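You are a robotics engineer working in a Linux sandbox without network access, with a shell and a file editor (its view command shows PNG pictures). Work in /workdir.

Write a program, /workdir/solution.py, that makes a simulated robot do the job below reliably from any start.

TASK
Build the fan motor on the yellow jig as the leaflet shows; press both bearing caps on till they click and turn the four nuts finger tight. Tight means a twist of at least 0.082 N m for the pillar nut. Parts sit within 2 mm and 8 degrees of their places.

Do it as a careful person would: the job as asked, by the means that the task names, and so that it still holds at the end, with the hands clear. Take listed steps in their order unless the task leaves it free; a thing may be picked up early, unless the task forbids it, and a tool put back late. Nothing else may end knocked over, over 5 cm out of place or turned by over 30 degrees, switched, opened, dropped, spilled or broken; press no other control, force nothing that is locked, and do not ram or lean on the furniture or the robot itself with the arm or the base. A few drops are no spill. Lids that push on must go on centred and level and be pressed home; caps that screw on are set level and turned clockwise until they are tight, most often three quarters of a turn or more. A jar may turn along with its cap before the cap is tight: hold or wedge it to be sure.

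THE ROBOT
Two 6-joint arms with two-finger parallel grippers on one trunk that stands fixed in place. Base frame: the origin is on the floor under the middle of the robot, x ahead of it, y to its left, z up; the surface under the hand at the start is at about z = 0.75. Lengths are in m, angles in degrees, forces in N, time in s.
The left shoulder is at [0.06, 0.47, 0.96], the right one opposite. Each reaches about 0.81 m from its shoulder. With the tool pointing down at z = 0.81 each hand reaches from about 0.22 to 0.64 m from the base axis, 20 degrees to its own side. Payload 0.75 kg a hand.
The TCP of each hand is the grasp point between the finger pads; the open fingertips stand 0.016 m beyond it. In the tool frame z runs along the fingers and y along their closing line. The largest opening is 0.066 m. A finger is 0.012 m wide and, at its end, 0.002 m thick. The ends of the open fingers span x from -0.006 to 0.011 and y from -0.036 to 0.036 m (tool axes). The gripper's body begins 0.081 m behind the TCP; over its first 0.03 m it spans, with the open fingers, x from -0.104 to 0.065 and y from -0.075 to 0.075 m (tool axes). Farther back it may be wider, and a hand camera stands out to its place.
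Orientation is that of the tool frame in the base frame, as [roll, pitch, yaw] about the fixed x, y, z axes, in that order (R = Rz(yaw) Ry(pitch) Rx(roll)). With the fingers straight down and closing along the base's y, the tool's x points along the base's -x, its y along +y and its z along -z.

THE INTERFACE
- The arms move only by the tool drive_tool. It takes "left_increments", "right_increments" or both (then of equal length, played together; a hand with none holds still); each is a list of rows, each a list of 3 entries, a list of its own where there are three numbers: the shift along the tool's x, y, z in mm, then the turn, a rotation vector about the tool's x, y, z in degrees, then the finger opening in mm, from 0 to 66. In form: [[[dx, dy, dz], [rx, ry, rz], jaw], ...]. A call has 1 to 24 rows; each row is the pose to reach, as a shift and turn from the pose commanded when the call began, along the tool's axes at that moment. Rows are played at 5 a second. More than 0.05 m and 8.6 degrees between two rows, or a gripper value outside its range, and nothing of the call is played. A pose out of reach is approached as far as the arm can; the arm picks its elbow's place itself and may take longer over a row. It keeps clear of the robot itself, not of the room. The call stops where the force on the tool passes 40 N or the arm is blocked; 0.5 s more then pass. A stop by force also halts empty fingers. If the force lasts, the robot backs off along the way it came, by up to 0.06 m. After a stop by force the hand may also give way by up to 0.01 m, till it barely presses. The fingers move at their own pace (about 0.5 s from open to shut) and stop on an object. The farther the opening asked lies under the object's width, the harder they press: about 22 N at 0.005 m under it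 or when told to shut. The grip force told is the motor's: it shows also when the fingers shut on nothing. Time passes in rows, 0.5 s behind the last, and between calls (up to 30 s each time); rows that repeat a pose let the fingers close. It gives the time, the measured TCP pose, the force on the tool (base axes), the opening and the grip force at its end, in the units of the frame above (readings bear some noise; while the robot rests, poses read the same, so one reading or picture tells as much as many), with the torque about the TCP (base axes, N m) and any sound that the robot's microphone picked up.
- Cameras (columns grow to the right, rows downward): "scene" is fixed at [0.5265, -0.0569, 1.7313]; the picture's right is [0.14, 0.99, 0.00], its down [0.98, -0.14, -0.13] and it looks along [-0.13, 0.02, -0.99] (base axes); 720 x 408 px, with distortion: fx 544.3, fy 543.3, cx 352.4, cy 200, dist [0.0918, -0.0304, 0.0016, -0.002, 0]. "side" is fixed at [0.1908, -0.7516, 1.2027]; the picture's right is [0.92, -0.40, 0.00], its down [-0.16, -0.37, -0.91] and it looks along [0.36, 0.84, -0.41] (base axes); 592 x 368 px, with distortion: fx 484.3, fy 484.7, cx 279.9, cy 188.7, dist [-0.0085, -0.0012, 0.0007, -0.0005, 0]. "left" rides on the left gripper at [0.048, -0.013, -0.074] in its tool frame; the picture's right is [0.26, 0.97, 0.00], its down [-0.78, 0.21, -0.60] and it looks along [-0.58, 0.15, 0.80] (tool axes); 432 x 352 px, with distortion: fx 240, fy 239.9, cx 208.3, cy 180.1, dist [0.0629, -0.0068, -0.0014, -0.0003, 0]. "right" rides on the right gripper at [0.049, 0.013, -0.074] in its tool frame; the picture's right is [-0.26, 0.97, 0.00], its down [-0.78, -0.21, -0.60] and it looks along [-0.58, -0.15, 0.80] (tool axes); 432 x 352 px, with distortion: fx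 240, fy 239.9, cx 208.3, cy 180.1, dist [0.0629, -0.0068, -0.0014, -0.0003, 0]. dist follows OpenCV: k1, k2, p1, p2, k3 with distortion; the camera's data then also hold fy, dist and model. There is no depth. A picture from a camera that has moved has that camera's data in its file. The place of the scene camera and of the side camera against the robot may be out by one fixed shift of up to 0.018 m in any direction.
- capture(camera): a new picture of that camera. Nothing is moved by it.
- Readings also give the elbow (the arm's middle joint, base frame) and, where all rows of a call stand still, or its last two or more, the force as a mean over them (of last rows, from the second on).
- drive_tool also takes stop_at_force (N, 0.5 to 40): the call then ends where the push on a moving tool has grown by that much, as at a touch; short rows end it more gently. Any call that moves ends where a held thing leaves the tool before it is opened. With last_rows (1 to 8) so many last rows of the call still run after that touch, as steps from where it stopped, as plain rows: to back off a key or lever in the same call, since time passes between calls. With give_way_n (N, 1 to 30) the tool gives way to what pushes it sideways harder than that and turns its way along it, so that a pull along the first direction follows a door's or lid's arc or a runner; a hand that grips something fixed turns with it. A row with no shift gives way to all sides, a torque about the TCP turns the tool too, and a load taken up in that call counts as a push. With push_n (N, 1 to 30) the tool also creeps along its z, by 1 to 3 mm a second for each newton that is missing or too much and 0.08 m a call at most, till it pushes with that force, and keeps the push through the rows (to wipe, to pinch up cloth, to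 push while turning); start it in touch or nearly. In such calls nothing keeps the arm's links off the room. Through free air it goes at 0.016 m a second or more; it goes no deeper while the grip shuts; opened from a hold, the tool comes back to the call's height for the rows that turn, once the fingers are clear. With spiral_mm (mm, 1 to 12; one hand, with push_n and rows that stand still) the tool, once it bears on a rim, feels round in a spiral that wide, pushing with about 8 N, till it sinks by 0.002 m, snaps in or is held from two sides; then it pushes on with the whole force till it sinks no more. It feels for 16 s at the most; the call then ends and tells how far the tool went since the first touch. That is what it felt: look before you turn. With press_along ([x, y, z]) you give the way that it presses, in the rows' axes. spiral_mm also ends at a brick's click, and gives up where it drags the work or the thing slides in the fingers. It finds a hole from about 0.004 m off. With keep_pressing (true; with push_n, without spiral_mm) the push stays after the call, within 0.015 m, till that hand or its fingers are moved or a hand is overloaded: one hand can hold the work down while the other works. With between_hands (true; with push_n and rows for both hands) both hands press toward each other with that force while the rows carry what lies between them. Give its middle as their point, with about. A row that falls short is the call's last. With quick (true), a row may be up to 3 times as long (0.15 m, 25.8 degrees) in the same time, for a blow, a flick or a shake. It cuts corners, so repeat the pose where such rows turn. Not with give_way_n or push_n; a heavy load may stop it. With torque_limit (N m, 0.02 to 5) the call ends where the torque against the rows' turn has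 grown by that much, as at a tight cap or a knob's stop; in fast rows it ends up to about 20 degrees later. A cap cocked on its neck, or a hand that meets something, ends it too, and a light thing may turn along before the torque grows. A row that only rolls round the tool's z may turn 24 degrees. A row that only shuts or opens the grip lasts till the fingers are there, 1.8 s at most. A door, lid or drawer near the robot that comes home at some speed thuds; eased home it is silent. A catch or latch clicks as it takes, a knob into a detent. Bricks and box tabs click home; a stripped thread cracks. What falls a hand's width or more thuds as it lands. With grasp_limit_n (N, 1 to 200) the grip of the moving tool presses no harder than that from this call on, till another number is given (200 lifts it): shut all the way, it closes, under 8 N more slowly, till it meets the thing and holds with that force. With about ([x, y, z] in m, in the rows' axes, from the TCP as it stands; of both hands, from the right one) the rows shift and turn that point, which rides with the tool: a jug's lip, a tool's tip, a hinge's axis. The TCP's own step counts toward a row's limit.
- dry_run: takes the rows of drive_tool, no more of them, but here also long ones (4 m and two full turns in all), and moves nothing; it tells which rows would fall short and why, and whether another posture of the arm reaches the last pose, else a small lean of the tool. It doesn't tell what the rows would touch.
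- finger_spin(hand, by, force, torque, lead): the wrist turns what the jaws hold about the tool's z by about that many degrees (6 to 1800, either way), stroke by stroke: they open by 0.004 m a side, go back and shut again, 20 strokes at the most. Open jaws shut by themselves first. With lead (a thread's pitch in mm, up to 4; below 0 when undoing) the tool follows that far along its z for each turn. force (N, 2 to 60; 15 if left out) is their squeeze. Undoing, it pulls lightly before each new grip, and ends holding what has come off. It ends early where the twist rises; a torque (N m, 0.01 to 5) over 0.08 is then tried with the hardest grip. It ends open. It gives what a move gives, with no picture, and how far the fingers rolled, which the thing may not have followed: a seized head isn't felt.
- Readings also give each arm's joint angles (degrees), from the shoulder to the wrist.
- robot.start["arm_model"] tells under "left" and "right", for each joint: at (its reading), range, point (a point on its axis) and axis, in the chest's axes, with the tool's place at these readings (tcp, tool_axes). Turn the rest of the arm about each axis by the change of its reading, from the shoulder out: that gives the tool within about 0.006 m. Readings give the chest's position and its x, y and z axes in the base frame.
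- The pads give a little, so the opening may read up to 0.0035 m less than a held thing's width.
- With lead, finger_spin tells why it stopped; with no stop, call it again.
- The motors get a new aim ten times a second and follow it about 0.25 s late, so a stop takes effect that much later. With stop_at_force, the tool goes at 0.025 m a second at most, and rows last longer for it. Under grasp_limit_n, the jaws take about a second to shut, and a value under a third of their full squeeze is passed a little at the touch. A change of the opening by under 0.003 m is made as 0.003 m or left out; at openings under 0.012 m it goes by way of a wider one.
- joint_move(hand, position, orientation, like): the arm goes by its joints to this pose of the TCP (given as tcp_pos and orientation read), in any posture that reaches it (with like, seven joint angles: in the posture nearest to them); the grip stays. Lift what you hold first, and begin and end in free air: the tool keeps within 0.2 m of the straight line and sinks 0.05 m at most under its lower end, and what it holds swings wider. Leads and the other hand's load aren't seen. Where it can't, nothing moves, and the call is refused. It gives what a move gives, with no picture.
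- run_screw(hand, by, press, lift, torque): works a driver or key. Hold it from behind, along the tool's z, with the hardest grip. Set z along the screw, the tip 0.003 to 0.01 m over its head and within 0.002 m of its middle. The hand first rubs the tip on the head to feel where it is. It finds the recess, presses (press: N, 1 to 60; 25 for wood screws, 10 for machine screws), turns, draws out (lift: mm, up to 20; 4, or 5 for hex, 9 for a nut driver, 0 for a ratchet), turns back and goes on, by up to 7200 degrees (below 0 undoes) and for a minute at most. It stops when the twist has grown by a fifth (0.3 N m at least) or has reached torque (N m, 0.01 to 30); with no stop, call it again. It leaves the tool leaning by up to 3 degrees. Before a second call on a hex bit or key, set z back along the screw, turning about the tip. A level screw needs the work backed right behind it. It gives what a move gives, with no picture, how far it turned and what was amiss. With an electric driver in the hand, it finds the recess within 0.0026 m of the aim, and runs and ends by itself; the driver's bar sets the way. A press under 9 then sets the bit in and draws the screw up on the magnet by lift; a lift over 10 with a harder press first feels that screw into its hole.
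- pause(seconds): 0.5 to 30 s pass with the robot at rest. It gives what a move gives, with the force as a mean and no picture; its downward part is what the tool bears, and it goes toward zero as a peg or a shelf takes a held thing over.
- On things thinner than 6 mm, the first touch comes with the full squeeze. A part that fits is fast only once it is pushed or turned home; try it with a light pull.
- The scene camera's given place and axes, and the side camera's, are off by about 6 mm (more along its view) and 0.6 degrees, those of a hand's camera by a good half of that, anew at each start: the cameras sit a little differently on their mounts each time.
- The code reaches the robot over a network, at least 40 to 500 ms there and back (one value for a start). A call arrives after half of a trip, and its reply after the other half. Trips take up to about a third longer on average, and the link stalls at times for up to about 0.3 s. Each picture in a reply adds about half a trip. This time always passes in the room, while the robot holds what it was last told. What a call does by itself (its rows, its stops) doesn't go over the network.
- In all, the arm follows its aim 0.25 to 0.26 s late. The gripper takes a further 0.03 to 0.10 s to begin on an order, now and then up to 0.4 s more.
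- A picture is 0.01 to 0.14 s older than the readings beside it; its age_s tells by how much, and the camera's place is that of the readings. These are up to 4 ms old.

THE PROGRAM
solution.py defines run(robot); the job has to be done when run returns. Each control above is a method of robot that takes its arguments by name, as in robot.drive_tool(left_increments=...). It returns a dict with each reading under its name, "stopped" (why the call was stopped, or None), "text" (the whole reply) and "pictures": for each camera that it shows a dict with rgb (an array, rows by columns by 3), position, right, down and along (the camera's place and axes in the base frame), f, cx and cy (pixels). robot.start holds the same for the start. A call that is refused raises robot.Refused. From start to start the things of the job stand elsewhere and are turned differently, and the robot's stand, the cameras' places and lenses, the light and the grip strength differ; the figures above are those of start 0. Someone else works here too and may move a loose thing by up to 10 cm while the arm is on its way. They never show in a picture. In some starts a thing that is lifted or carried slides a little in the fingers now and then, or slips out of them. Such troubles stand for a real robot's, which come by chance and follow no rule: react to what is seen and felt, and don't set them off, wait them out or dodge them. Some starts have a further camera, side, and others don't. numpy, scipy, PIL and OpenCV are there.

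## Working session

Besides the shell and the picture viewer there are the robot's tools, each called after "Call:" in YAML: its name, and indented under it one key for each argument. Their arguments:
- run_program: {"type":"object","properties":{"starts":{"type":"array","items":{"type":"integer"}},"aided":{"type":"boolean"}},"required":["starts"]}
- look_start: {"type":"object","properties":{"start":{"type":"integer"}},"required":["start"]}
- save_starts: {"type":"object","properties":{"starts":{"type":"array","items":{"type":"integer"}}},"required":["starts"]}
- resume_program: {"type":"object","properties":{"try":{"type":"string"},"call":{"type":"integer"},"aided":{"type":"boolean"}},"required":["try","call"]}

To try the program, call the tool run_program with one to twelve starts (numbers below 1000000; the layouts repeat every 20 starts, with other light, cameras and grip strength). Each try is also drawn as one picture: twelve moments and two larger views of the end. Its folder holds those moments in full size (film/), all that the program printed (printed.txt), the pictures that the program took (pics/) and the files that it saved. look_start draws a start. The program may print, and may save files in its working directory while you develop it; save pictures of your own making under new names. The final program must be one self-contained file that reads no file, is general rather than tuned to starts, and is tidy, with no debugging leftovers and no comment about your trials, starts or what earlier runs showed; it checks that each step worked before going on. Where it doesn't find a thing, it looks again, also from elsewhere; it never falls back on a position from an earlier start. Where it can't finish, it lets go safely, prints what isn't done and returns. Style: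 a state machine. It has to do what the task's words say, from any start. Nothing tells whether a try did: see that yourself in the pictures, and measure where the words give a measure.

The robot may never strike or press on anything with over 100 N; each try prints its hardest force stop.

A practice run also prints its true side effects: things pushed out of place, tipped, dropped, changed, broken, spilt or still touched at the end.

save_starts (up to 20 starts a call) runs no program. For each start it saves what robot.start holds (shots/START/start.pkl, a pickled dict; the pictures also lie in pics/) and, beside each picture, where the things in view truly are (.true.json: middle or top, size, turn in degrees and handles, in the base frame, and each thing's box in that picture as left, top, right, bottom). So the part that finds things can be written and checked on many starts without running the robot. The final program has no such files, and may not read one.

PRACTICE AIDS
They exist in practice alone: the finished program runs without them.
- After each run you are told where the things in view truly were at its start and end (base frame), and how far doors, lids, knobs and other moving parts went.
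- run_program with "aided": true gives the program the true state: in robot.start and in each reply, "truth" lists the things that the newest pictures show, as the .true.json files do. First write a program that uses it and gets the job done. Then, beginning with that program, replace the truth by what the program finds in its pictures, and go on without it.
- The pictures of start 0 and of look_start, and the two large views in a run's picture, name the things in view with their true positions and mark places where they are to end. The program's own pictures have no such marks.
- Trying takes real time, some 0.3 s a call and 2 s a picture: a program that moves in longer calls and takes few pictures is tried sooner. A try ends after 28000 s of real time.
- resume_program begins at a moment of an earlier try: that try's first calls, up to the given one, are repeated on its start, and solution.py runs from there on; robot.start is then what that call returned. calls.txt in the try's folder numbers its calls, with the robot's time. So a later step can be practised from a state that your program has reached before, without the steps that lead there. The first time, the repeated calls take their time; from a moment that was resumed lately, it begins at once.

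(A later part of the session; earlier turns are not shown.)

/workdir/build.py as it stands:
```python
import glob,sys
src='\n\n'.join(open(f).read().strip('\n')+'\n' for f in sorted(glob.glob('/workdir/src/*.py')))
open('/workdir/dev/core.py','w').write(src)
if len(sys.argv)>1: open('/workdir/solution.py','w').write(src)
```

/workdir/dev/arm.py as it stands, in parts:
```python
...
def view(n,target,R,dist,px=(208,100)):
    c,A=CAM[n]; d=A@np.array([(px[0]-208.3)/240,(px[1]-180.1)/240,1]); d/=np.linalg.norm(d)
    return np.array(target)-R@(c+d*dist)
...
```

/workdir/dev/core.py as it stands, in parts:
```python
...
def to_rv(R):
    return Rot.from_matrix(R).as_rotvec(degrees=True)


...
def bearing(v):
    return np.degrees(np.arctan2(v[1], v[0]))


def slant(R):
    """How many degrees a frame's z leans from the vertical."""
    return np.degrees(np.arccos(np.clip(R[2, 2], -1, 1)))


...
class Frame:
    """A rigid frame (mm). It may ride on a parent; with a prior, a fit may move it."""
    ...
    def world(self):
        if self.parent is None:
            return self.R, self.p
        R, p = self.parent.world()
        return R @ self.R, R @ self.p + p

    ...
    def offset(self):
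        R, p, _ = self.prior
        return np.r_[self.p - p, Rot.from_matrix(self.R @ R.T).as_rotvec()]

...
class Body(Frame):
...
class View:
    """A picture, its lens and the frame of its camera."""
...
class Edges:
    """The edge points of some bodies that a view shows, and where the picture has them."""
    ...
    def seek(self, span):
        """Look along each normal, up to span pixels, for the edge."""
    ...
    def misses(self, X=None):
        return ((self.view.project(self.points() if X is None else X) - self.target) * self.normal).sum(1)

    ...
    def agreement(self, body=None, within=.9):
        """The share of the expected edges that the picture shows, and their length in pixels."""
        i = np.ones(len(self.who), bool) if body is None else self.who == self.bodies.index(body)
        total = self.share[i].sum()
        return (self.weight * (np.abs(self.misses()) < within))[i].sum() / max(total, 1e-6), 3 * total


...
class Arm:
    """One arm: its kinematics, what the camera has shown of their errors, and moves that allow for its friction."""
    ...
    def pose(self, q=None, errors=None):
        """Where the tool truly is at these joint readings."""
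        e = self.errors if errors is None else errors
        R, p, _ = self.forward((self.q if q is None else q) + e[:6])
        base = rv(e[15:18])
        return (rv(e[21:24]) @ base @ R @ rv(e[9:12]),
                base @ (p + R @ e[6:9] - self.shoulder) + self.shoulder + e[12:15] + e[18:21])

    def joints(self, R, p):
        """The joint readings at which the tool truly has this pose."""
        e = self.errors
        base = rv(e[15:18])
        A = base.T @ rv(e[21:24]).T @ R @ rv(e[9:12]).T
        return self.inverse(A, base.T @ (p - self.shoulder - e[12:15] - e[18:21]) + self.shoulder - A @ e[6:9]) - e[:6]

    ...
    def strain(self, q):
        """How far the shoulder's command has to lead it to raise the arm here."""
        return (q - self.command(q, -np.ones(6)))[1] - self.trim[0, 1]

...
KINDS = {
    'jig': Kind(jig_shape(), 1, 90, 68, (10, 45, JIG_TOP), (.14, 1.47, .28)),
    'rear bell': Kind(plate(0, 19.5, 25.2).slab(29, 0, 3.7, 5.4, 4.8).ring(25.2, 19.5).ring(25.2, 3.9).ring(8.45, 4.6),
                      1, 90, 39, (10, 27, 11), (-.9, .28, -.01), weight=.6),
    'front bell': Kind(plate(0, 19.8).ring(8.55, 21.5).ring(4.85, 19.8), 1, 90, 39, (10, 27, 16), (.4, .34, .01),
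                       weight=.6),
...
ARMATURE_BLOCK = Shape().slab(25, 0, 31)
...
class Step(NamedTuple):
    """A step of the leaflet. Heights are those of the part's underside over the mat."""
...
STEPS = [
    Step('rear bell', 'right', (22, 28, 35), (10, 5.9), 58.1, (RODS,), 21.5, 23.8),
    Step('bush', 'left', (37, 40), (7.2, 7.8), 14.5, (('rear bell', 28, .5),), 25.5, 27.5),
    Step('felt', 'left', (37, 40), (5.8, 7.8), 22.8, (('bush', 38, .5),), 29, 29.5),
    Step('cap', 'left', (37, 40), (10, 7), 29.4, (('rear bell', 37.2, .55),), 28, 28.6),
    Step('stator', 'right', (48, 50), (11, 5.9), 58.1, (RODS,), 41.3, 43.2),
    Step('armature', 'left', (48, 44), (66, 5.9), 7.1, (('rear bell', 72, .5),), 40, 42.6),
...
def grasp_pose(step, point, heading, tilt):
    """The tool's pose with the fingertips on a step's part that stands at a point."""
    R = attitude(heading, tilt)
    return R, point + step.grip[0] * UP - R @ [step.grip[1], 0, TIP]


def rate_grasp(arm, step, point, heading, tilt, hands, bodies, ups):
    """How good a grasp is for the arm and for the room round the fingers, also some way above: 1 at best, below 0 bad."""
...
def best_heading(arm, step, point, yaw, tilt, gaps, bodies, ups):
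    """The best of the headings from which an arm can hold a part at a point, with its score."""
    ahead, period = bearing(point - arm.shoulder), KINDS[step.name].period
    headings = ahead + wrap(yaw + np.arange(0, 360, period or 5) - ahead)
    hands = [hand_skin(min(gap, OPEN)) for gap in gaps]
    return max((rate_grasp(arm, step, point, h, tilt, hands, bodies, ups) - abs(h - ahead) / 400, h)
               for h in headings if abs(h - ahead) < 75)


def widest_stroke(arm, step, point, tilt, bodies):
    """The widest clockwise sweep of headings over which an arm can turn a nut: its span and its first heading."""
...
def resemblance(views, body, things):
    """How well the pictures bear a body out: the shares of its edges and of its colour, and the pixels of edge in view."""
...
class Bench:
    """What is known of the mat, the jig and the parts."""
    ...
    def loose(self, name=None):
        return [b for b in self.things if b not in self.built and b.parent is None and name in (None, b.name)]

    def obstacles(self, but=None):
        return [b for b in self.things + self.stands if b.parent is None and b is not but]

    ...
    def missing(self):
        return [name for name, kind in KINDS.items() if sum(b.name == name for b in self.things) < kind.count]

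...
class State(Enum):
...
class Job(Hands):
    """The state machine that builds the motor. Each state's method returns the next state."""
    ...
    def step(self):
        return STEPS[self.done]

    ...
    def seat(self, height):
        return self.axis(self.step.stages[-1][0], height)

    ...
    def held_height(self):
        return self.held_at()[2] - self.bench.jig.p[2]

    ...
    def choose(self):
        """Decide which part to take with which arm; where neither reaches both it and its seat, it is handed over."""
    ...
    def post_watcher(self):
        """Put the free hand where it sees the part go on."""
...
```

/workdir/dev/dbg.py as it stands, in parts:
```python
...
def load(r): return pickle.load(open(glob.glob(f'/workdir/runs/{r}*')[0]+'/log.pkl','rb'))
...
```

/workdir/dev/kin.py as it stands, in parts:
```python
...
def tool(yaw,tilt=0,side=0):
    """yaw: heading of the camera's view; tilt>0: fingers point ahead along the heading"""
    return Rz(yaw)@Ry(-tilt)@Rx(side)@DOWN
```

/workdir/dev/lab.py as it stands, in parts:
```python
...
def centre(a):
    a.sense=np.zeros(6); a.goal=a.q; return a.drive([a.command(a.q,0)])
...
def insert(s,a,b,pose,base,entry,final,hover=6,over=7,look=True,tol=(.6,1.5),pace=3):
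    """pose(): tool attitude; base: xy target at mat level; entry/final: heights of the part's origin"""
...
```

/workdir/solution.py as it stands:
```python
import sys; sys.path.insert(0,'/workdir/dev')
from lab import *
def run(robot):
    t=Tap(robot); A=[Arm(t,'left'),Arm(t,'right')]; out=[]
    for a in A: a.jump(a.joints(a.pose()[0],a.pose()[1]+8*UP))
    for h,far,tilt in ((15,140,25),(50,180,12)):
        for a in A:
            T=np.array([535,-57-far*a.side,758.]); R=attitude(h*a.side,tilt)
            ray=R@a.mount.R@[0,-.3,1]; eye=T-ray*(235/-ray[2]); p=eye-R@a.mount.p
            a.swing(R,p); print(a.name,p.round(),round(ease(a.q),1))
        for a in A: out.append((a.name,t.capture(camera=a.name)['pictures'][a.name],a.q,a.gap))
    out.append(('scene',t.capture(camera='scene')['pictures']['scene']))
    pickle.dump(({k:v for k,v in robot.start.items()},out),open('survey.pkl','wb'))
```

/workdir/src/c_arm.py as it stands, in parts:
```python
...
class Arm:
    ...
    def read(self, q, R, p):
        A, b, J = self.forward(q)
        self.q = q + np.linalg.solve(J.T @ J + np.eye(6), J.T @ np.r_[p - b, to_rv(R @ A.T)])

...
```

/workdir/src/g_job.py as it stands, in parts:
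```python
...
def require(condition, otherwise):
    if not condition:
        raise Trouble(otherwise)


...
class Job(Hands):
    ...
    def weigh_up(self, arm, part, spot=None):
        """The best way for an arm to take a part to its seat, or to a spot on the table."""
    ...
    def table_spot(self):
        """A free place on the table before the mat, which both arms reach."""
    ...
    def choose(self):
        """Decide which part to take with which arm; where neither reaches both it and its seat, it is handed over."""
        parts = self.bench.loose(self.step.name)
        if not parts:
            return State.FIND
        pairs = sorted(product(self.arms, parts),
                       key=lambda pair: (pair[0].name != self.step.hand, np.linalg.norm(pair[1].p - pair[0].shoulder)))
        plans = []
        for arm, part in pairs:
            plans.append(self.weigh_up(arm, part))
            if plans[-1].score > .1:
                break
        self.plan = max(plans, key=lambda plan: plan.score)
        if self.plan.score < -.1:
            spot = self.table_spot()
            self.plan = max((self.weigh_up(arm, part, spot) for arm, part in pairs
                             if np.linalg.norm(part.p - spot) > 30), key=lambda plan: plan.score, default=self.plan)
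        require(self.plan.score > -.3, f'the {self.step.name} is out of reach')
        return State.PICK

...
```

```bash
cd /workdir; cat > dev/p1.py <<'EOF'
import sys,pickle,time; sys.path.insert(0,'/workdir/dev')
from core import *
np.set_printoptions(precision=2,suppress=True,linewidth=200)
class Fake:
    Refused=RuntimeError
    start=pickle.load(open('/workdir/shots/9/start.pkl','rb'))
def true_job():
    j=Job(Fake); b=j.bench=Bench(np.array([520.2,-60,758.]))
    def add(n,x,y): b.things.append(Body(KINDS[n].shape,p=(x,y,758+KINDS[n].stand),name=n))
    for n,x,y in [('front bell',475,-195),('rear bell',475,75),('stator',585,75),('armature',595,165),('spacer',595,215)]: add(n,x,y)
    for k,x,y,y2 in (('bush',455,155,-275),('felt',455,208,-328),('cap',515,175,-295)): add(k,x,y); add(k,x,y2)
    for k in range(4): add('washer',570,-175-48*k); add('nut',620,-175-48*k)
    b.mat=Frame(p=(535,-57,758)); b.mat_half=np.array([110,303.])
    b.stands=[Body(ARMATURE_BLOCK,p=(595,165,758))]
    return j
if __name__=='__main__':
  j=true_job(); b=j.bench
  while j.done<len(STEPS):
    t=time.time()
    try: j.choose()
    except Trouble as e: print('TROUBLE',e)
    p=j.plan; t1=time.time()-t
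    s='%2d %-10s %5.2f %-5s at %s t%d take %4.0f give %4.0f spot %s strain %.2f %.1fs'%(j.done,j.step.name,p.score,p.arm.name,p.part.p.round(),p.tilt,p.take,p.give,p.spot,0,t1)
    p.arm.weight=KINDS[j.step.name].weight
    s+=' strain %.2f'%p.arm.strain(p.arm.joints(*grasp_pose(j.step,p.part.p,p.take,p.tilt))); p.arm.weight=0
    if p.spot is not None: p.part.p=p.spot.copy(); print(s); continue
    out=[]
    j.travel=lambda arm,R,p,jaw=None,alone=False: out.append((arm.name,round(bearing(R[:,2])),round(180-slant(R)),p.round(),'away' if alone else ''))
    t=time.time(); j.post_watcher(); print(s,out,'%.1fs'%(time.time()-t))
    p.part.p=j.seat(j.step.rest); b.built.append(p.part)
    if j.step.name=='nut':
        t=time.time(); print('    ',[(a.name[0],tl,widest_stroke(a,j.step,p.part.p,tl,b.obstacles(p.part))) for a in j.arms for tl in j.step.tilts],'%.1fs'%(time.time()-t))
    j.done+=1
EOF
python3 build.py; python3 dev/p1.py 2>&1 | sed 's/np.float64//g; s/array//g'
```

```text
 0 rear bell   0.89 left  at [475.  75. 758.] t22 take    0 give  -90 spot [368.   0. 750.] strain 0.00 0.1s strain 2.33
 0 rear bell   0.90 right at [368.   0. 750.] t22 take   90 give    0 spot None strain 0.00 0.0s strain 2.29 [('left', -99, 55, ([519.,  32., 863.]), '')] 0.2s
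 1 bush        0.32 left  at [455. 155. 758.] t37 take  -75 give  -50 spot None strain 0.00 0.3s strain 1.94 [('right', 92, 45, ([ 520., -116.,  862.]), '')] 0.7s
 2 felt        0.26 left  at [455. 208. 758.] t37 take    5 give  -45 spot None strain 0.00 0.3s strain 1.81 [('right', 92, 45, ([ 514., -127.,  846.]), '')] 0.7s
 3 cap         0.35 left  at [515. 175. 758.] t37 take  -70 give  -45 spot None strain 0.00 0.3s strain 2.08 [('right', 92, 45, ([ 514., -127.,  851.]), '')] 0.6s
 4 stator     -0.09 left  at [585.  75. 768.] t50 take    0 give  -90 spot None strain 0.00 0.0s strain 3.19 [('right', 22, 35, ([448., -72., 903.]), '')] 0.1s
 5 armature    0.94 left  at [595. 165. 792.] t48 take  -55 give  -65 spot None strain 0.00 0.0s strain 2.72 [('right', 22, 55, ([425., -86., 887.]), '')] 0.2s
 6 spacer      0.84 left  at [595. 215. 758.] t41 take  -60 give  -50 spot None strain 0.00 0.1s strain 2.28 [('right', 92, 45, ([ 520., -116.,  978.]), '')] 0.7s
 7 front bell  0.89 right at [ 475. -195.  758.] t28 take   -0 give    0 spot None strain 0.00 0.0s strain 2.01 [('left', -99, 45, ([527.,  53., 951.]), '')] 0.3s
 8 bush        0.80 right at [ 455. -275.  758.] t28 take   70 give   40 spot None strain 0.00 0.2s strain 1.69 [('left', -99, 55, ([534.,  19., 972.]), '')] 0.4s
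 9 felt        0.86 right at [ 455. -328.  758.] t28 take  -25 give   40 spot None strain 0.00 0.2s strain 1.61 [('left', -79, 45, ([498.,  18., 933.]), '')] 0.4s
10 cap         0.72 right at [ 515. -295.  758.] t28 take  -15 give   40 spot None strain 0.00 0.2s strain 1.89 [('left', -99, 45, ([526.,  21., 938.]), '')] 0.4s
11 washer      0.78 right at [ 570. -319.  768.] t28 take   45 give   40 spot None strain 0.00 0.3s strain 2.07 [('left', -96, 45, ([545.,  43., 906.]), '')] 0.5s
12 washer      0.66 right at [ 570. -271.  768.] t22 take   20 give   75 spot None strain 0.00 0.2s strain 2.15 [('left', -89, 55, ([542.,  -2., 922.]), '')] 0.4s
13 washer      0.75 right at [ 570. -223.  768.] t22 take   25 give    5 spot None strain 0.00 0.2s strain 2.22 [('left', -9, 55, ([371., -38., 854.]), '')] 0.4s
14 washer      0.86 right at [ 570. -175.  768.] t22 take   30 give   40 spot None strain 0.00 0.2s strain 2.31 [('left', -102, 55, ([515.,  -4., 922.]), '')] 0.5s
15 nut         0.25 right at [ 620. -319.  760.] t25 take    0 give   52 spot None strain 0.00 0.2s strain 2.26 [('left', -96, 55, ([546.,  26., 902.]), '')] 0.5s
     [('l', 25, (0, 0)), ('l', 30, (0, 0)), ('l', 35, (20, (-41.434698382420954))), ('l', 40, (35, (-36.434698382420954))), ('l', 45, (50, (-31.434698382420954))), ('r', 25, (15, (51.86039252463453))), ('r', 30, (15, (51.86039252463453))), ('r', 35, (15, (51.86039252463453))), ('r', 40, (15, (51.86039252463453))), ('r', 45, (0, 0))] 0.3s
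16 nut         0.35 right at [ 620. -271.  760.] t25 take    0 give   99 spot None strain 0.00 0.3s strain 2.32 [('left', -89, 55, ([544., -26., 929.]), '')] 0.3s
     [('l', 25, (0, 0)), ('l', 30, (0, 0)), ('l', 35, (0, 0)), ('l', 40, (0, 0)), ('l', 45, (10, (-38.85742005408256))), ('r', 25, (45, (98.75666238732742))), ('r', 30, (55, (103.75666238732742))), ('r', 35, (65, (103.75666238732742))), ('r', 40, (70, (103.75666238732742))), ('r', 45, (55, (108.75666238732742)))] 0.3s
17 nut         0.37 right at [ 620. -223.  760.] t25 take    0 give   35 spot None strain 0.00 0.4s strain 2.39 [('left', -99, 45, ([504.,  43., 922.]), '')] 0.6s
     [('l', 25, (0, 0)), ('l', 30, (60, (-19.223444077487656))), ('l', 35, (80, (-9.223444077487656))), ('l', 40, (90, (-4.223444077487656))), ('l', 45, (100, (0.776555922512344))), ('r', 25, (50, (34.65762525021588))), ('r', 30, (65, (44.65762525021588))), ('r', 35, (70, (49.65762525021588))), ('r', 40, (80, (54.65762525021588))), ('r', 45, (55, (29.65762525021588)))] 0.5s
18 nut         0.60 right at [ 620. -175.  760.] t25 take    0 give   82 spot None strain 0.00 0.1s strain 2.47 [('left', -92, 55, ([502., -26., 929.]), '')] 0.4s
     [('l', 25, (0, 0)), ('l', 30, (0, 0)), ('l', 35, (0, 0)), ('l', 40, (30, (-26.613129494682866))), ('l', 45, (40, (-21.613129494682866))), ('r', 25, (120, (81.51877374756288))), ('r', 30, (120, (81.51877374756288))), ('r', 35, (120, (81.51877374756288))), ('r', 40, (70, (31.518773747562875))), ('r', 45, (60, (21.518773747562875)))] 0.5s
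```

```bash
cd /workdir; python3 - <<'EOF'
import re
s=open('src/g_job.py').read()
old=s[s.index("        plans = []\n        for arm, part in pairs:"):s.index("        require(self.plan.score > -.3")]
new='''        plans = []
        for arm, part in pairs:
            plan = self.weigh_up(arm, part)
            plans.append(plan._replace(score=plan.score - .4 * (arm.name != self.step.hand)))
            if plans[-1].score > .1:
                break
        self.plan = max(plans, key=lambda plan: plan.score)
        if self.plan.score < -.1:
            spot = self.table_spot()
            self.plan = max((self.weigh_up(arm, part, spot) for arm, part in pairs
                             if np.linalg.norm(part.p - spot) > 30), key=lambda plan: plan.score, default=self.plan)
'''
s=s.replace(old,new)
open('src/g_job.py','w').write(s)
EOF
python3 build.py; python3 dev/p1.py 2>&1 | sed 's/np.float64//g; s/array//g' | sed -n 1,9p; grep -n "ferry(" runs/03[0-6]*/solution.py runs/02*/solution.py | tail -5; ls runs | sed -n 20,40p | tr '\n' ' '
```

```text
 0 rear bell   0.89 left  at [475.  75. 758.] t22 take    0 give  -90 spot [368.   0. 750.] strain 0.00 0.1s strain 2.33
 0 rear bell   0.90 right at [368.   0. 750.] t22 take   90 give    0 spot None strain 0.00 0.0s strain 2.29 [('left', -99, 55, ([519.,  32., 863.]), '')] 0.2s
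 1 bush        0.32 left  at [455. 155. 758.] t37 take  -75 give  -50 spot None strain 0.00 0.3s strain 1.94 [('right', 92, 45, ([ 520., -116.,  862.]), '')] 0.7s
 2 felt        0.26 left  at [455. 208. 758.] t37 take    5 give  -45 spot None strain 0.00 0.3s strain 1.81 [('right', 92, 45, ([ 514., -127.,  846.]), '')] 0.7s
 3 cap         0.35 left  at [515. 175. 758.] t37 take  -70 give  -45 spot None strain 0.00 0.3s strain 2.08 [('right', 92, 45, ([ 514., -127.,  851.]), '')] 0.6s
 4 stator      0.91 left  at [585.  75. 768.] t48 take    0 give  -90 spot [368.   0. 758.] strain 0.00 0.1s strain 3.19
 4 stator      0.90 right at [368.   0. 758.] t48 take   90 give    0 spot None strain 0.00 0.0s strain 2.71 [('left', -89, 45, ([517.,  37., 977.]), '')] 0.2s
 5 armature    0.94 left  at [595. 165. 792.] t48 take  -55 give  -65 spot None strain 0.00 0.0s strain 2.72 [('right', 22, 55, ([425., -86., 887.]), '')] 0.2s
 6 spacer      0.84 left  at [595. 215. 758.] t41 take  -60 give  -50 spot None strain 0.00 0.1s strain 2.28 [('right', 92, 45, ([ 520., -116.,  978.]), '')] 0.7s
runs/024_start9/solution.py:6:    b=ferry(s,'stator',29,11,7.5)
017_start9 018_start9 019_start9 020_start9 021_start9 022_start9 023_start9 024_start9 025_start9 026_start9 027_start9 028_start9 029_start9 030_start9 031_start9 032_start9 033_start9 034_start9 035_start9 036_start9 037_start9 
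```

```bash
cd /workdir; python3 - <<'EOF'
s=open('src/e_plan.py').read()
s=s.replace('''    return max((rate_grasp(arm, step, point, h, tilt, hands, bodies, ups) - abs(h - ahead) / 400, h)
''','''    liked = 0 if period == 90 else ahead
    return max((rate_grasp(arm, step, point, h, tilt, hands, bodies, ups) - abs(h - liked) / 400, h)
''')
s=s.replace("Step('stator', 'right', (48, 50)","Step('stator', 'right', (49, 45)")
open('src/e_plan.py','w').write(s)
EOF
python3 build.py; python3 dev/p1.py 2>&1 | sed 's/np.float64//g; s/array//g' | sed -n 1,9p
cat > dev/wrap.py <<'EOF'
"""dev wrapper round core.Job: logs, overlays, checkpoints"""
import pickle,sys,os,time,glob,traceback,builtins
from core import *
import core
np.set_printoptions(precision=2,suppress=True,linewidth=220)
def log(*a): builtins.print(*a,file=open('log.txt','a'))
class Tap:
    def __init__(s,robot,n=0): s.r=robot; s.n=n; s.start=robot.start; s.Refused=robot.Refused; s.clock=0
    def __getstate__(s): return dict(n=s.n,clock=s.clock)
    def __setstate__(s,d): s.__dict__.update(d)
    def __getattr__(s,k):
        if k.startswith('__') or k in('r','n','clock'): raise AttributeError(k)
        f=getattr(s.r,k)
        def g(**kw):
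            try: o=f(**kw)
            except s.Refused as e:
                s.n+=COUNT_REFUSED; builtins.print(s.n,k,'REFUSED',str(e)[:150],file=open('trace.txt','a')); raise
            s.n+=1
            if k!='capture':
                s.clock=o['clock']
                extra=[l for l in o['text'].split('\n') if not l.startswith(('clock','left_','right_','chest','stops so','stopped in','left joints','right joints'))]
                n=kw.get('hand') or ('left' if 'left_increments' in kw else 'right')
                builtins.print(s.n,k[:5],n[0],len(kw.get(n+'_increments',())),o['clock'],np.array(o[n+'_tcp_pos'])*1000,o[n+'_joint angles'],o[n+'_wrist_force'],o[n+'_wrist_torque'][2],o[n+'_finger_gap'],file=open('trace.txt','a'))
                if extra or o['stopped']: log('   !!',s.n,k,str(o['stopped'])[:120],str(extra)[:300])
            return o
        return g
COUNT_REFUSED=1
def draw(view,bodies,others=(),s=2,crop=None,gamma=.7,span=2,flip=True):
    im=cv2.resize((255*(view.rgb[...,::-1]/255.)**gamma).astype(np.uint8),None,fx=s,fy=s,interpolation=cv2.INTER_CUBIC)
    if bodies:
      e=Edges(view,bodies,others).seek(span); r=e.misses()
      for uv,w,m in zip(e.uv,e.weight/np.maximum(e.share,1e-6),r):
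        c=(0,255,0) if w>.3 and abs(m)<.7 else ((0,255,255) if w>.3 else (255,0,255))
        cv2.circle(im,tuple(np.round((uv+.5)*s-.5).astype(int)),0 if s<3 else 1,c,-1)
    if crop is not None:
        x,y,w,h=[int(v*s) for v in crop]; x=max(0,min(x,im.shape[1]-w)); y=max(0,min(y,im.shape[0]-h)); im=im[y:y+h,x:x+w]
    return np.ascontiguousarray(im[::-1,::-1]) if flip else im
View.__getstate__=lambda s:{k:v for k,v in s.__dict__.items() if k not in('img','gx','gy','nearest','tint')}
def _set(s,d):
    s.__dict__.update(d); View.__init__(s,dict(rgb=s.rgb,f=s.focal[0],fy=s.focal[1],cx=s.centre[0],cy=s.centre[1],dist=s.dist),s.frame,s.screens)
View.__setstate__=_set
_settle=Arm.settle
def settle(a,*x,**k):
    n=a.robot.n; m=_settle(a,*x,**k); log('   ',a.robot.n,'settle',a.name[0],a.robot.n-n,m); return m
Arm.settle=settle
_sink=Arm.sink
def sink(a,d):
    p=a.pose()[1]; _sink(a,d); log('   ',a.robot.n,'sink',round(d,1),a.pose()[1]-p,'F',a.force)
Arm.sink=sink
def say(*a): log('>>>',*a); (builtins.print(*a) if 'is done' not in str(a) else None)
core.print=say
class Dev(Job):
    keep=True
    def see(s,arms,*loose):
        before=[(b.R.copy(),b.p.copy()) for b in loose]
        if s.keep:
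            os.makedirs('see',exist_ok=True); state=pickle.dumps((s,arms,loose))
        views=super().see(arms,*loose); T=s.bench.things; J=s.bench.jig.p
        t='    %d see'%s.robot.n
        for v in views:
            e=Edges(v,T).seek(1.5); d=v.tool.offset(); t+=' %s %.2f/%d sur %s %.1f'%(v.arm.name[0],*e.agreement(),d[:3].round(1),np.degrees(np.linalg.norm(d[3:])))
        for b,(R,p) in zip(loose,before):
            t+=' | %s %.2f %.2f %d moved %s %s at %s %s'%(b.name,*resemblance(views,b,T),(b.p-p).round(1),to_rv(b.R@R.T).round(0),(b.world()[1]-J).round(1),to_rv(b.world()[0]).round(0))
        log(t)
        if s.keep: cv2.imwrite('see/%04d.jpg'%s.robot.n,np.hstack([draw(v,T) for v in views]),[1,88])
        return views
    def advance(s):
        if s.state in(State.CHOOSE,State.FIT,State.TIGHTEN,State.RECOVER,State.PRESS,State.CHECK):
            os.makedirs('st',exist_ok=True); pickle.dump(s,open('st/%d.pkl'%s.robot.n,'wb'))
        log(s.robot.n,'t=%d'%s.robot.clock,s.state.name,s.done,STEPS[min(s.done,18)].name)
        was=s.state; r=super().advance()
        if was is State.CHOOSE and r is State.PICK: p=s.plan; log('    plan %.2f'%p.score,p.arm.name,p.part.p,p.tilt,round(p.take),round(p.give),p.spot)
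        if was in(State.SURVEY,State.FIND) and s.bench: log('    map',s.bench.jig.p,round(bearing(s.bench.jig.R[:,0]),1),s.bench.mat.p,s.bench.mat_half,'missing',s.bench.missing(),[(b.name,*b.p.round().astype(int).tolist()[:2]) for b in s.bench.loose()])
        if s.done>=getattr(s,'until',99): return None
        return r
    def stroke(s,arm,*a,**k):
        r=super().stroke(arm,*a,**k); log('   ',s.robot.n,'stroke',arm.name[0],np.array(a,float),r); return r
    def nut_height(s,arm,h):
        r=super().nut_height(arm,h); log('   ',s.robot.n,'nut height',round(r,2)); return r
    def wiggle(s,p):
        super().wiggle(p); log('   ',s.robot.n,'wiggled',round(s.held_height(),1))
def go(robot,run=None,call=None,until=99,state=None):
    if run:
        j=pickle.load(open(glob.glob('/workdir/runs/%s*'%run)[0]+'/st/%d.pkl'%call,'rb')); t=j.robot; t.r,t.start,t.Refused=robot,robot.start,robot.Refused
        for b in j.bench.things: b.shape=KINDS[b.name].shape
        if state: j.state=State[state]
    else: j=Dev(Tap(robot))
    j.until=until
    try: j.run()
    except Exception: log(traceback.format_exc()); builtins.print(traceback.format_exc()[-700:])
    builtins.print('END',j.robot.n,j.robot.clock,'done',j.done)
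EOF
cat > solution.py <<'EOF'
import sys; sys.path.insert(0,'/workdir/dev')
from wrap import go
def run(robot): go(robot,until=4)
EOF
grep -n -i refus runs/03*/calls.txt | head -3; sed -n 1,5p runs/038_start9/calls.txt | cut -c1-200
```

```text
 0 rear bell   1.00 left  at [475.  75. 758.] t22 take    0 give   -0 spot [368.   0. 750.] strain 0.00 0.1s strain 2.33
 0 rear bell   1.00 right at [368.   0. 750.] t22 take    0 give    0 spot None strain 0.00 0.0s strain 2.28 [('left', -99, 55, ([519.,  32., 863.]), '')] 0.2s
 1 bush        0.32 left  at [455. 155. 758.] t37 take  -75 give  -50 spot None strain 0.00 0.3s strain 1.94 [('right', 92, 45, ([ 520., -116.,  862.]), '')] 0.7s
 2 felt        0.26 left  at [455. 208. 758.] t37 take    5 give  -45 spot None strain 0.00 0.3s strain 1.81 [('right', 92, 45, ([ 514., -127.,  846.]), '')] 0.7s
 3 cap         0.35 left  at [515. 175. 758.] t37 take  -70 give  -45 spot None strain 0.00 0.3s strain 2.08 [('right', 92, 45, ([ 514., -127.,  851.]), '')] 0.6s
 4 stator      1.00 left  at [585.  75. 768.] t49 take    0 give   -0 spot [368.   0. 758.] strain 0.00 0.1s strain 3.19
 4 stator      1.00 right at [368.   0. 758.] t49 take    0 give    0 spot None strain 0.00 0.0s strain 2.68 [('left', -89, 35, ([508.,  40., 961.]), '')] 0.2s
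 5 armature    0.94 left  at [595. 165. 792.] t48 take  -55 give  -65 spot None strain 0.00 0.0s strain 2.72 [('right', 22, 55, ([425., -86., 887.]), '')] 0.2s
 6 spacer      0.84 left  at [595. 215. 758.] t41 take  -60 give  -50 spot None strain 0.00 0.1s strain 2.28 [('right', 92, 45, ([ 520., -116.,  978.]), '')] 0.6s
1 1.7 s joint_move
2 2.6 s joint_move
3 5.7 s drive_tool
4 8.1 s drive_tool
5 10.1 s drive_tool
```

```bash
cd /workdir; sed -i 's/until=4/until=99/' solution.py
```

```text
(no output)
```

Call:
run_program:
  starts: [9]

```text
start 9: the program ran to its end; ended at 907 s after 692 calls; force stops 0; side effects: none; picture: runs/041_start9/film.png
truly, at the start (base frame, m): rear end bell middle [0.475, 0.075, 0.768], turned -90.0 degrees; front end bell middle [0.475, -0.195, 0.769], turned -90.0 degrees; stator middle [0.585, 0.075, 0.778], turned -90.0 degrees; armature middle [0.595, 0.165, 0.825], turned -90.0 degrees; nylon spacer middle [0.595, 0.215, 0.764], turned -90.0 degrees; shaft bush middle [0.455, 0.155, 0.763], turned -90.0 degrees; felt ring middle [0.455, 0.208, 0.762], turned -90.0 degrees; shaft bush middle [0.455, -0.275, 0.763], turned -90.0 degrees; felt ring middle [0.455, -0.328, 0.762], turned -90.0 degrees; fibre washer middle [0.57, -0.175, 0.769], turned -90.0 degrees; fibre washer middle [0.57, -0.223, 0.769], turned -90.0 degrees; fibre washer middle [0.57, -0.271, 0.769], turned -90.0 degrees; fibre washer middle [0.57, -0.319, 0.769], turned -90.0 degrees; bearing cap middle [0.515, 0.175, 0.764], turned -90.0 degrees; bearing cap middle [0.515, -0.295, 0.764], turned -90.0 degrees; pillar nut middle [0.62, -0.175, 0.769], turned -90.0 degrees
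truly, at the end (base frame, m): rear end bell middle [0.521, -0.06, 0.792], turned -90.0 degrees; front end bell middle [0.52, -0.06, 0.833], turned -90.0 degrees; stator middle [0.521, -0.06, 0.812], turned -90.0 degrees; armature middle [0.521, -0.06, 0.833], turned -119.0 degrees; nylon spacer middle [0.521, -0.059, 0.83], turned -80.0 degrees; shaft bush middle [0.521, -0.06, 0.791], turned -72.0 degrees; felt ring middle [0.52, -0.06, 0.792], turned -66.0 degrees; shaft bush middle [0.521, -0.06, 0.847], turned -35.0 degrees; felt ring middle [0.52, -0.061, 0.848], turned -36.0 degrees; fibre washer middle [0.497, -0.082, 0.843], turned -73.0 degrees; fibre washer middle [0.497, -0.038, 0.843], turned -99.0 degrees; fibre washer middle [0.542, -0.083, 0.843], turned -15.0 degrees; fibre washer middle [0.543, -0.038, 0.843], turned -39.0 degrees; bearing cap middle [0.521, -0.06, 0.793], turned -68.0 degrees; bearing cap middle [0.52, -0.06, 0.849], turned -37.0 degrees; pillar nut middle [0.62, -0.175, 0.769], turned -90.0 degrees
tighten, step 16: the nut is not seen on its rod
not done: nut, nut, nut, nut
END 692 906.6 done 15
```

```bash
cd /workdir/runs/041_start9; cut -c1-250 log.txt | sed -n 1,75p
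```

```text
0 t=0 SURVEY 0 rear bell
    11 see l 0.80/1578 sur [ 1.6  5.1 -2.2] 0.8 r 0.64/1150 sur [ 4.  -5.4 -2.7] 2.1
    map [525.54 -64.97 756.19] 0.6 [542.42 -62.65 756.19] [112.24 303.57] missing [] [('felt', 463, -334), ('felt', 458, 204), ('cap', 522, -300), ('front bell', 482, -200), ('rear bell', 479, 70), ('armature', 600, 161), ('cap', 518, 171), ('stator'
11 t=20 CHOOSE 0 rear bell
    plan 1.00 left [479.15  69.85 756.19] 22 0 0 [372.     0.   748.19]
11 t=20 PICK 0 rear bell
    13 see l 0.73/2167 sur [-2.  -3.7 -2.1] 0.2 | rear bell 0.82 0.38 1204 moved [-0.3  0.6  0. ] [ 0. -0. -0.] at [-46.7 135.4   0. ] [-0. -0. 90.]
    16 settle l 3 [-1.09  0.07 -0.4 ]
    19 see l 0.70/2172 sur [ 0.1 -0.1 -0.1] 0.1 | rear bell 0.74 0.24 1215 moved [-0.5  0.1 -0.2] [-0. -0. -0.] at [-45.7 133.8  31.8] [-0. -0. 90.]
19 t=35 HAND_OVER 0 rear bell
    21 see l 0.74/2168 sur [ 0.7 -2.1  1.1] 0.4 | rear bell 0.80 0.31 1214 moved [ 0. -0.  0.] [-0.  0. -0.] at [-154.8   64.9    3.1] [ 0. -0. 90.]
    26 see l 0.78/2112 sur [0.1 0.4 0.3] 0.2 | rear bell 0.85 0.51 960 moved [ 0.1 -0.8 -0.1] [ 0. -0.  0.] at [-153.3   63.1   -8.1] [-0. -0. 90.]
26 t=47 CHOOSE 0 rear bell
    plan 1.00 right [372.22  -1.82 748.09] 22 0 1 None
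26 t=47 PICK 0 rear bell
    30 see r 0.78/2661 sur [-9.6 -0.6 -7.5] 1.1 | rear bell 0.83 0.27 1220 moved [-0.5 -0.4  0.5] [-0. -0.  0.] at [-153.8   62.8   -7.6] [-0. -0. 90.]
    33 settle r 3 [-0.52 -0.11 -0.46]
    36 see r 0.79/2469 sur [ 0.4 -0.   0.3] 0.1 | rear bell 0.81 0.26 1262 moved [-0.6 -0.   0.3] [-0.  0. -0.] at [-154.4   62.6   22.5] [ 0.  0. 91.]
36 t=65 FIT 0 rear bell
    41 see l 0.68/2189 sur [-3.4 -2.8  1.7] 1.2 r 0.79/2401 sur [ 1.9  2.1 -1.4] 0.2 | rear bell 0.74 0.18 1549 moved [-0.  -0.1  0.1] [ 0. -0.  0.] at [ -0.1   1.1 109.9] [-0.  1. 90.]
    49 settle r 8 [0.27 0.   1.2 ]
    51 see l 0.69/2115 sur [-0.4  0.   0.1] 0.0 r 0.76/2431 sur [-0.1  0.2 -0.4] 0.1 | rear bell 0.75 0.20 1475 moved [-0.  -0.   0.1] [ 0. -0.  0.] at [-0.2 -0.3 99.5] [ 0.  0. 90.]
    52 sink 11.3 [ -0.27   1.28 -11.91] F [1.2 0.1 1. ]
56 t=95 CHECK 0 rear bell
    58 see l 0.68/2073 sur [-0.1 -0.2 -0.2] 0.1 r 0.84/2594 sur [ 0.  -0.3 -0.1] 0.1 | rear bell 0.79 0.16 1377 moved [ 0.2 -0.1  0.4] [0. 0. 0.] at [ 0.2 -0.1 24.2] [0. 0. 1.]
58 t=95 NEXT 0 rear bell
>>> step 1 is done: rear bell
58 t=95 CHOOSE 1 bush
    plan 0.26 left [457.99 149.81 756.19] 37 -75 -49 None
58 t=95 PICK 1 bush
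    60 see l 0.77/1565 sur [-1.6  0.1 -0.8] 0.2 | bush 0.72 0.30 182 moved [ 0.1  0.4 -0. ] [-0. -0. -0.] at [-67.5 215.2  -0. ] [-0. -0.  0.]
    65 settle l 5 [-0.29 -0.14  0.19]
    68 see l 0.77/1252 sur [-0.1  0.1 -0.1] 0.1 | bush 0.78 0.13 148 moved [-1.2  0.1 -0.8] [ 0.  1. -0.] at [-70.1 215.9  30.3] [ 2.  1. -0.]
68 t=108 FIT 1 bush
    73 see l 0.75/2124 sur [-0.2 -0.7  0.5] 0.2 r 0.73/1798 sur [-2.   5.3 -0.6] 0.8 | bush 0.64 0.19 182 moved [0.3 0.  0.1] [ 0.  1. -0.] at [-2.1  0.  40. ] [ 1.  1. 26.]
    75 settle l 2 [-0.09 -0.32 -0.33]
    77 see l 0.73/1752 sur [-0.  -0.1 -0.1] 0.1 r 0.73/1698 sur [-0.1  0.1 -0.3] 0.1 | bush 0.55 0.19 124 moved [ 0.2 -0.1 -0.2] [ 0.  0. -0.] at [ 0.1  0.1 30.8] [ 0.  0. 26.]
    78 sink 5.4 [ 0.28 -0.64 -2.59] F [-0.8  0.5  3.1]
81 t=131 CHECK 1 bush
    83 see l 0.74/2878 sur [ 0.6 -0.4  0.5] 0.2 r 0.68/2110 sur [ 0.1 -0.1 -0.2] 0.2 | bush 0.65 0.27 192 moved [-0.2  0.5  0.7] [ 1. -1.  0.] at [-0.   0.5 28.2] [ 1. -1.  1.]
83 t=131 NEXT 1 bush
>>> step 2 is done: bush
83 t=131 CHOOSE 2 felt
    plan 0.20 left [457.78 203.61 756.19] 37 -70 -49 None
83 t=131 PICK 2 felt
    85 see l 0.74/1299 sur [-0.5  0.  -0.4] 0.1 | felt 0.83 0.66 354 moved [-0.  -0.4  0.1] [-0. -0. -0.] at [-67.8 268.2   0.1] [ 0. -0.  0.]
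    90 settle l 5 [ 0.24 -0.15  0.15]
    93 see l 0.68/936 sur [0.1 0.2 0. ] 0.1 | felt 0.53 0.34 244 moved [-2.6 -0.2 -1. ] [-1.  5.  1.] at [-66.8 268.5  31.9] [ 5.  1. -0.]
93 t=146 FIT 2 felt
    99 see l 0.65/2521 sur [ 0.7 -1.1 -0.1] 0.1 r 0.74/1854 sur [-3.4 -2.6 -1.7] 0.3 | felt 0.50 0.22 302 moved [-0.1  0.1  0.5] [ 1. -1. -1.] at [-1.1  0.1 50.9] [-1.  2. 20.] | bush 0.65 0.27 84 moved [ 0.1 -0.1  0.1] [0. 0. 0.] at [ 0.1  0.4 28.2]
    103 settle l 4 [ 0.11 -0.06 -0.46]
    105 see l 0.65/2180 sur [-0.  -0.3 -0. ] 0.1 r 0.74/1653 sur [-0.1 -0.1 -0.1] 0.1 | felt 0.49 0.21 198 moved [-0.2  0.2 -0.4] [ 0. -2. -0.] at [ 0.3  0.3 41.7] [-2. -1. 20.] | bush 0.68 0.18 30 moved [-0.1 -0.1 -0. ] [ 0. -0.  0.] at [-0.   0.3 2
    106 sink 10.7 [-0.77  0.7  -8.33] F [ 0.  -0.7  2.3]
110 t=178 CHECK 2 felt
    112 see l 0.71/2905 sur [-0.3 -0.2 -0.2] 0.1 r 0.77/1851 sur [ 0.   0.1 -0.3] 0.0 | felt 0.92 0.67 185 moved [ 0.3 -0.1  1.6] [-1. -1. -0.] at [ 0.3  0.2 31.1] [-1. -1.  1.]
112 t=178 NEXT 2 felt
>>> step 3 is done: felt
112 t=178 CHOOSE 3 cap
    plan 0.31 left [518.26 170.86 756.19] 37 -65 -44 None
112 t=178 PICK 3 cap
    114 see l 0.73/1056 sur [-0.1  0.1  0.2] 0.1 | cap 0.79 0.82 372 moved [ 0.2 -0.5  0. ] [-0. -0. -0.] at [ -7.1 235.3   0. ] [-0. -0. -0.]
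    117 settle l 3 [ 0.01 -0.43 -0.07]
    120 see l 0.77/774 sur [ 0.   0.1 -0. ] 0.0 | cap 0.90 0.78 314 moved [-0.8  0.1 -0.8] [ 0.  0. -0.] at [ -9.4 235.5  31. ] [ 0.  0. -0.]
120 t=189 FIT 3 cap
    126 see l 0.62/2432 sur [-0.6 -0.1  0.2] 0.2 r 0.76/2020 sur [-0.8  1.1 -0.6] 0.3 | cap 0.88 0.69 422 moved [ 0.2 -0.1 -0. ] [ 1.  0. -0.] at [-1.4  0.3 50.2] [ 0.  1. 21.]
    134 settle l 8 [0.74 0.64 0.9 ]
    136 see l 0.61/2171 sur [-0.1 -0.1 -0.1] 0.1 r 0.76/1789 sur [-0.3  0.1 -0.3] 0.0 | cap 0.78 0.62 418 moved [-0.2  0.1  0.1] [-0. -1.  0.] at [ 1.3  0.4 42. ] [-0. -1. 21.]
    140 settle l 4 [-0.21 -0.01 -0.22]
    142 see l 0.62/2110 sur [-0.1  0.1  0.1] 0.0 r 0.80/1756 sur [-0.1  0.1 -0. ] 0.1 | cap 0.78 0.69 412 moved [-0.  -0.   0.1] [-0.  0.  0.] at [ 0.4  0.3 40.1] [-0. -0. 21.]
    143 sink 9.9 [-0.43 -0.17 -7.89] F [-0.4  0.7  1.9]
147 t=229 CHECK 3 cap
    149 see l 0.79/2844 sur [-0.  -0.2  0.4] 0.1 r 0.77/1995 sur [0.1 0.3 0.1] 0.1 | cap 0.81 0.80 364 moved [-0.7 -0.2  1. ] [ 0. -0.  0.] at [-0.5 -0.2 29.6] [ 0. -0.  1.]
149 t=229 PRESS 3 cap
    152 see l 0.78/2439 sur [ 0.1 -0.2 -0.1] 0.1 r 0.80/1862 sur [0.1 0.3 0.1] 0.1 | cap 0.90 0.70 431 moved [ 0.   0.1 -0. ] [ 0. -0. -0.] at [-0.4 -0.1 29.6] [ 0. -0.  1.]
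    154 settle l 2 [ 0.09  0.19 -0.09]
```

```bash
cd /workdir/runs/041_start9; cut -c1-250 log.txt | tail -42; grep -c REFUSED trace.txt; tail -3 calls.txt; grep -i refus calls.txt | head -3
```

```text
    620 settle r 7 [0.15 0.1  0.11]
    623 see r 0.74/629 sur [ 0.  -0.   0.2] 0.0 | washer 0.61 0.12 136 moved [-0.4 -0.   0.1] [ 0.  2. -0.] at [  49.9 -115.7   39.9] [-1.  2. -0.]
623 t=805 FIT 14 washer
    628 see l 0.68/1463 sur [-0.   0.2  0.1] 0.1 r 0.67/2110 sur [-0.   0.6  0. ] 0.1 | washer 0.67 0.02 163 moved [ 0.  -0.1 -0. ] [-0.  1.  0.] at [-22.6 -21.9 113.9] [-1.  1. 10.]
    630 settle r 2 [ 0.01 -0.06  0.68]
    632 see l 0.68/1442 sur [0.1 0.1 0.1] 0.1 r 0.64/2027 sur [-0.1  0.1 -0.1] 0.2 | washer 0.70 0.03 163 moved [ 0.1  0.  -0.3] [ 0.  0. -0.] at [-23.1 -23.6  99.3] [-0.  0. 10.]
    634 settle r 2 [-0.31  0.22  0.6 ]
    636 see l 0.69/1427 sur [-0.   0.   0.1] 0.0 r 0.66/2012 sur [-0.   0.3  0.1] 0.0 | washer 0.76 0.03 163 moved [ 0.  0. -0.] [-0.  0.  0.] at [-23.6 -23.2  99.1] [-0.  0. 10.]
    638 settle r 2 [-0.08  0.43  0.01]
    640 see l 0.68/1424 sur [-0.   0.1  0. ] 0.0 r 0.65/2009 sur [-0.2  0.2 -0. ] 0.0 | washer 0.74 0.03 163 moved [ 0. -0.  0.] [-0.  0.  0.] at [-23.3 -22.9  98.8] [-0.  0. 11.]
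    641 sink 10.6 [ 0.21  0.78 -9.49] F [1.9 0.6 1.1]
645 t=835 CHECK 14 washer
    647 see l 0.72/1396 sur [-0.   0.1 -0.3] 0.1 r 0.76/1942 sur [-0.1  0.2 -0. ] 0.1 | washer 0.71 0.25 201 moved [-0.7  0.4  0.7] [ 0. -0.  0.] at [-23.  -22.4  84.3] [ 0. -0.  1.]
647 t=835 NEXT 14 washer
>>> step 15 is done: washer
647 t=835 CHOOSE 15 nut
    plan 0.25 right [ 627.59 -322.8   757.99] 25 0 56 None
647 t=835 PICK 15 nut
    649 see r 0.87/601 sur [-0.   0.2 -0.3] 0.0 | nut 0.88 0.37 285 moved [-0.  -0.   0.1] [-0.  0.  0.] at [ 102.  -257.8    1.9] [0. 0. 0.]
    652 settle r 3 [-0.18 -0.27  0.53]
    655 see r 0.87/539 sur [-0.   0.2  0. ] 0.1 | nut 0.93 0.55 210 moved [-0.6 -0.  -0.5] [ 0. -3. -0.] at [ 100.7 -256.7   33.2] [-0. -3.  0.]
655 t=848 FIT 15 nut
    660 see l 0.66/1707 sur [ 0.3  0.3 -0.1] 0.0 r 0.69/743 sur [ 0.7  0.3 -0.2] 0.4 | nut 0.88 0.20 350 moved [-0.2  0.1  0.9] [-1.  1. -1.] at [ 21.   25.2 114.8] [ 1.  1. 58.]
    664 settle r 4 [ 0.27 -0.3   0.3 ]
    666 see l 0.67/1611 sur [-0.1  0.1 -0.1] 0.0 r 0.64/1077 sur [-0.   0.2 -0.2] 0.2 | nut 0.79 0.18 197 moved [-0.4 -0.1  0.2] [ 0. -1.  0.] at [21.9 21.9 98.2] [ 1. -0. 57.]
    668 settle r 2 [-0.22 -0.07 -1.09]
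    670 see l 0.67/1594 sur [ 0.   0.1 -0.1] 0.0 r 0.63/1108 sur [0.  0.1 0. ] 0.2 | nut 0.76 0.18 177 moved [-0.3 -0.1 -0. ] [-0. -1. -0.] at [21.6 21.8 96.8] [ 0. -0. 57.]
    672 settle r 2 [-0.14 -0.31 -0.26]
    674 see l 0.70/1626 sur [0.2 0.1 0. ] 0.1 r 0.67/1118 sur [0.2 0.1 0.1] 0.1 | nut 0.86 0.12 217 moved [ 0.2 -0.1  0.3] [ 0.  0. -0.] at [21.4 21.5 98.3] [-0.  1. 57.]
    675 sink 9.3 [ 1.53  1.57 -6.63] F [-1.4 -1.6  5.3]
675 t=869 TIGHTEN 15 nut
    678 stroke r [25.   56.25 20.   91.69] 0.01
    680 stroke r [25.   56.25 20.   91.69] 0.0
    682 stroke r [25.   56.25 20.   91.69] 0.02
    684 stroke r [25.   56.25 20.   91.69] 0.02
    686 stroke r [25.   56.25 20.   91.69] 0.03
    688 stroke r [25.   56.25 20.   91.69] 0.03
    690 see r 0.62/1135 sur [-0.1  0.1  0.2] 0.1
>>> tighten, step 16: the nut is not seen on its rod
690 t=896 RECOVER 15 nut
690 t=896 FINISH 15 nut
>>> not done: nut, nut, nut, nut
0
690 896.1 s capture
691 901.6 s drive_tool
692 906.6 s drive_tool
```

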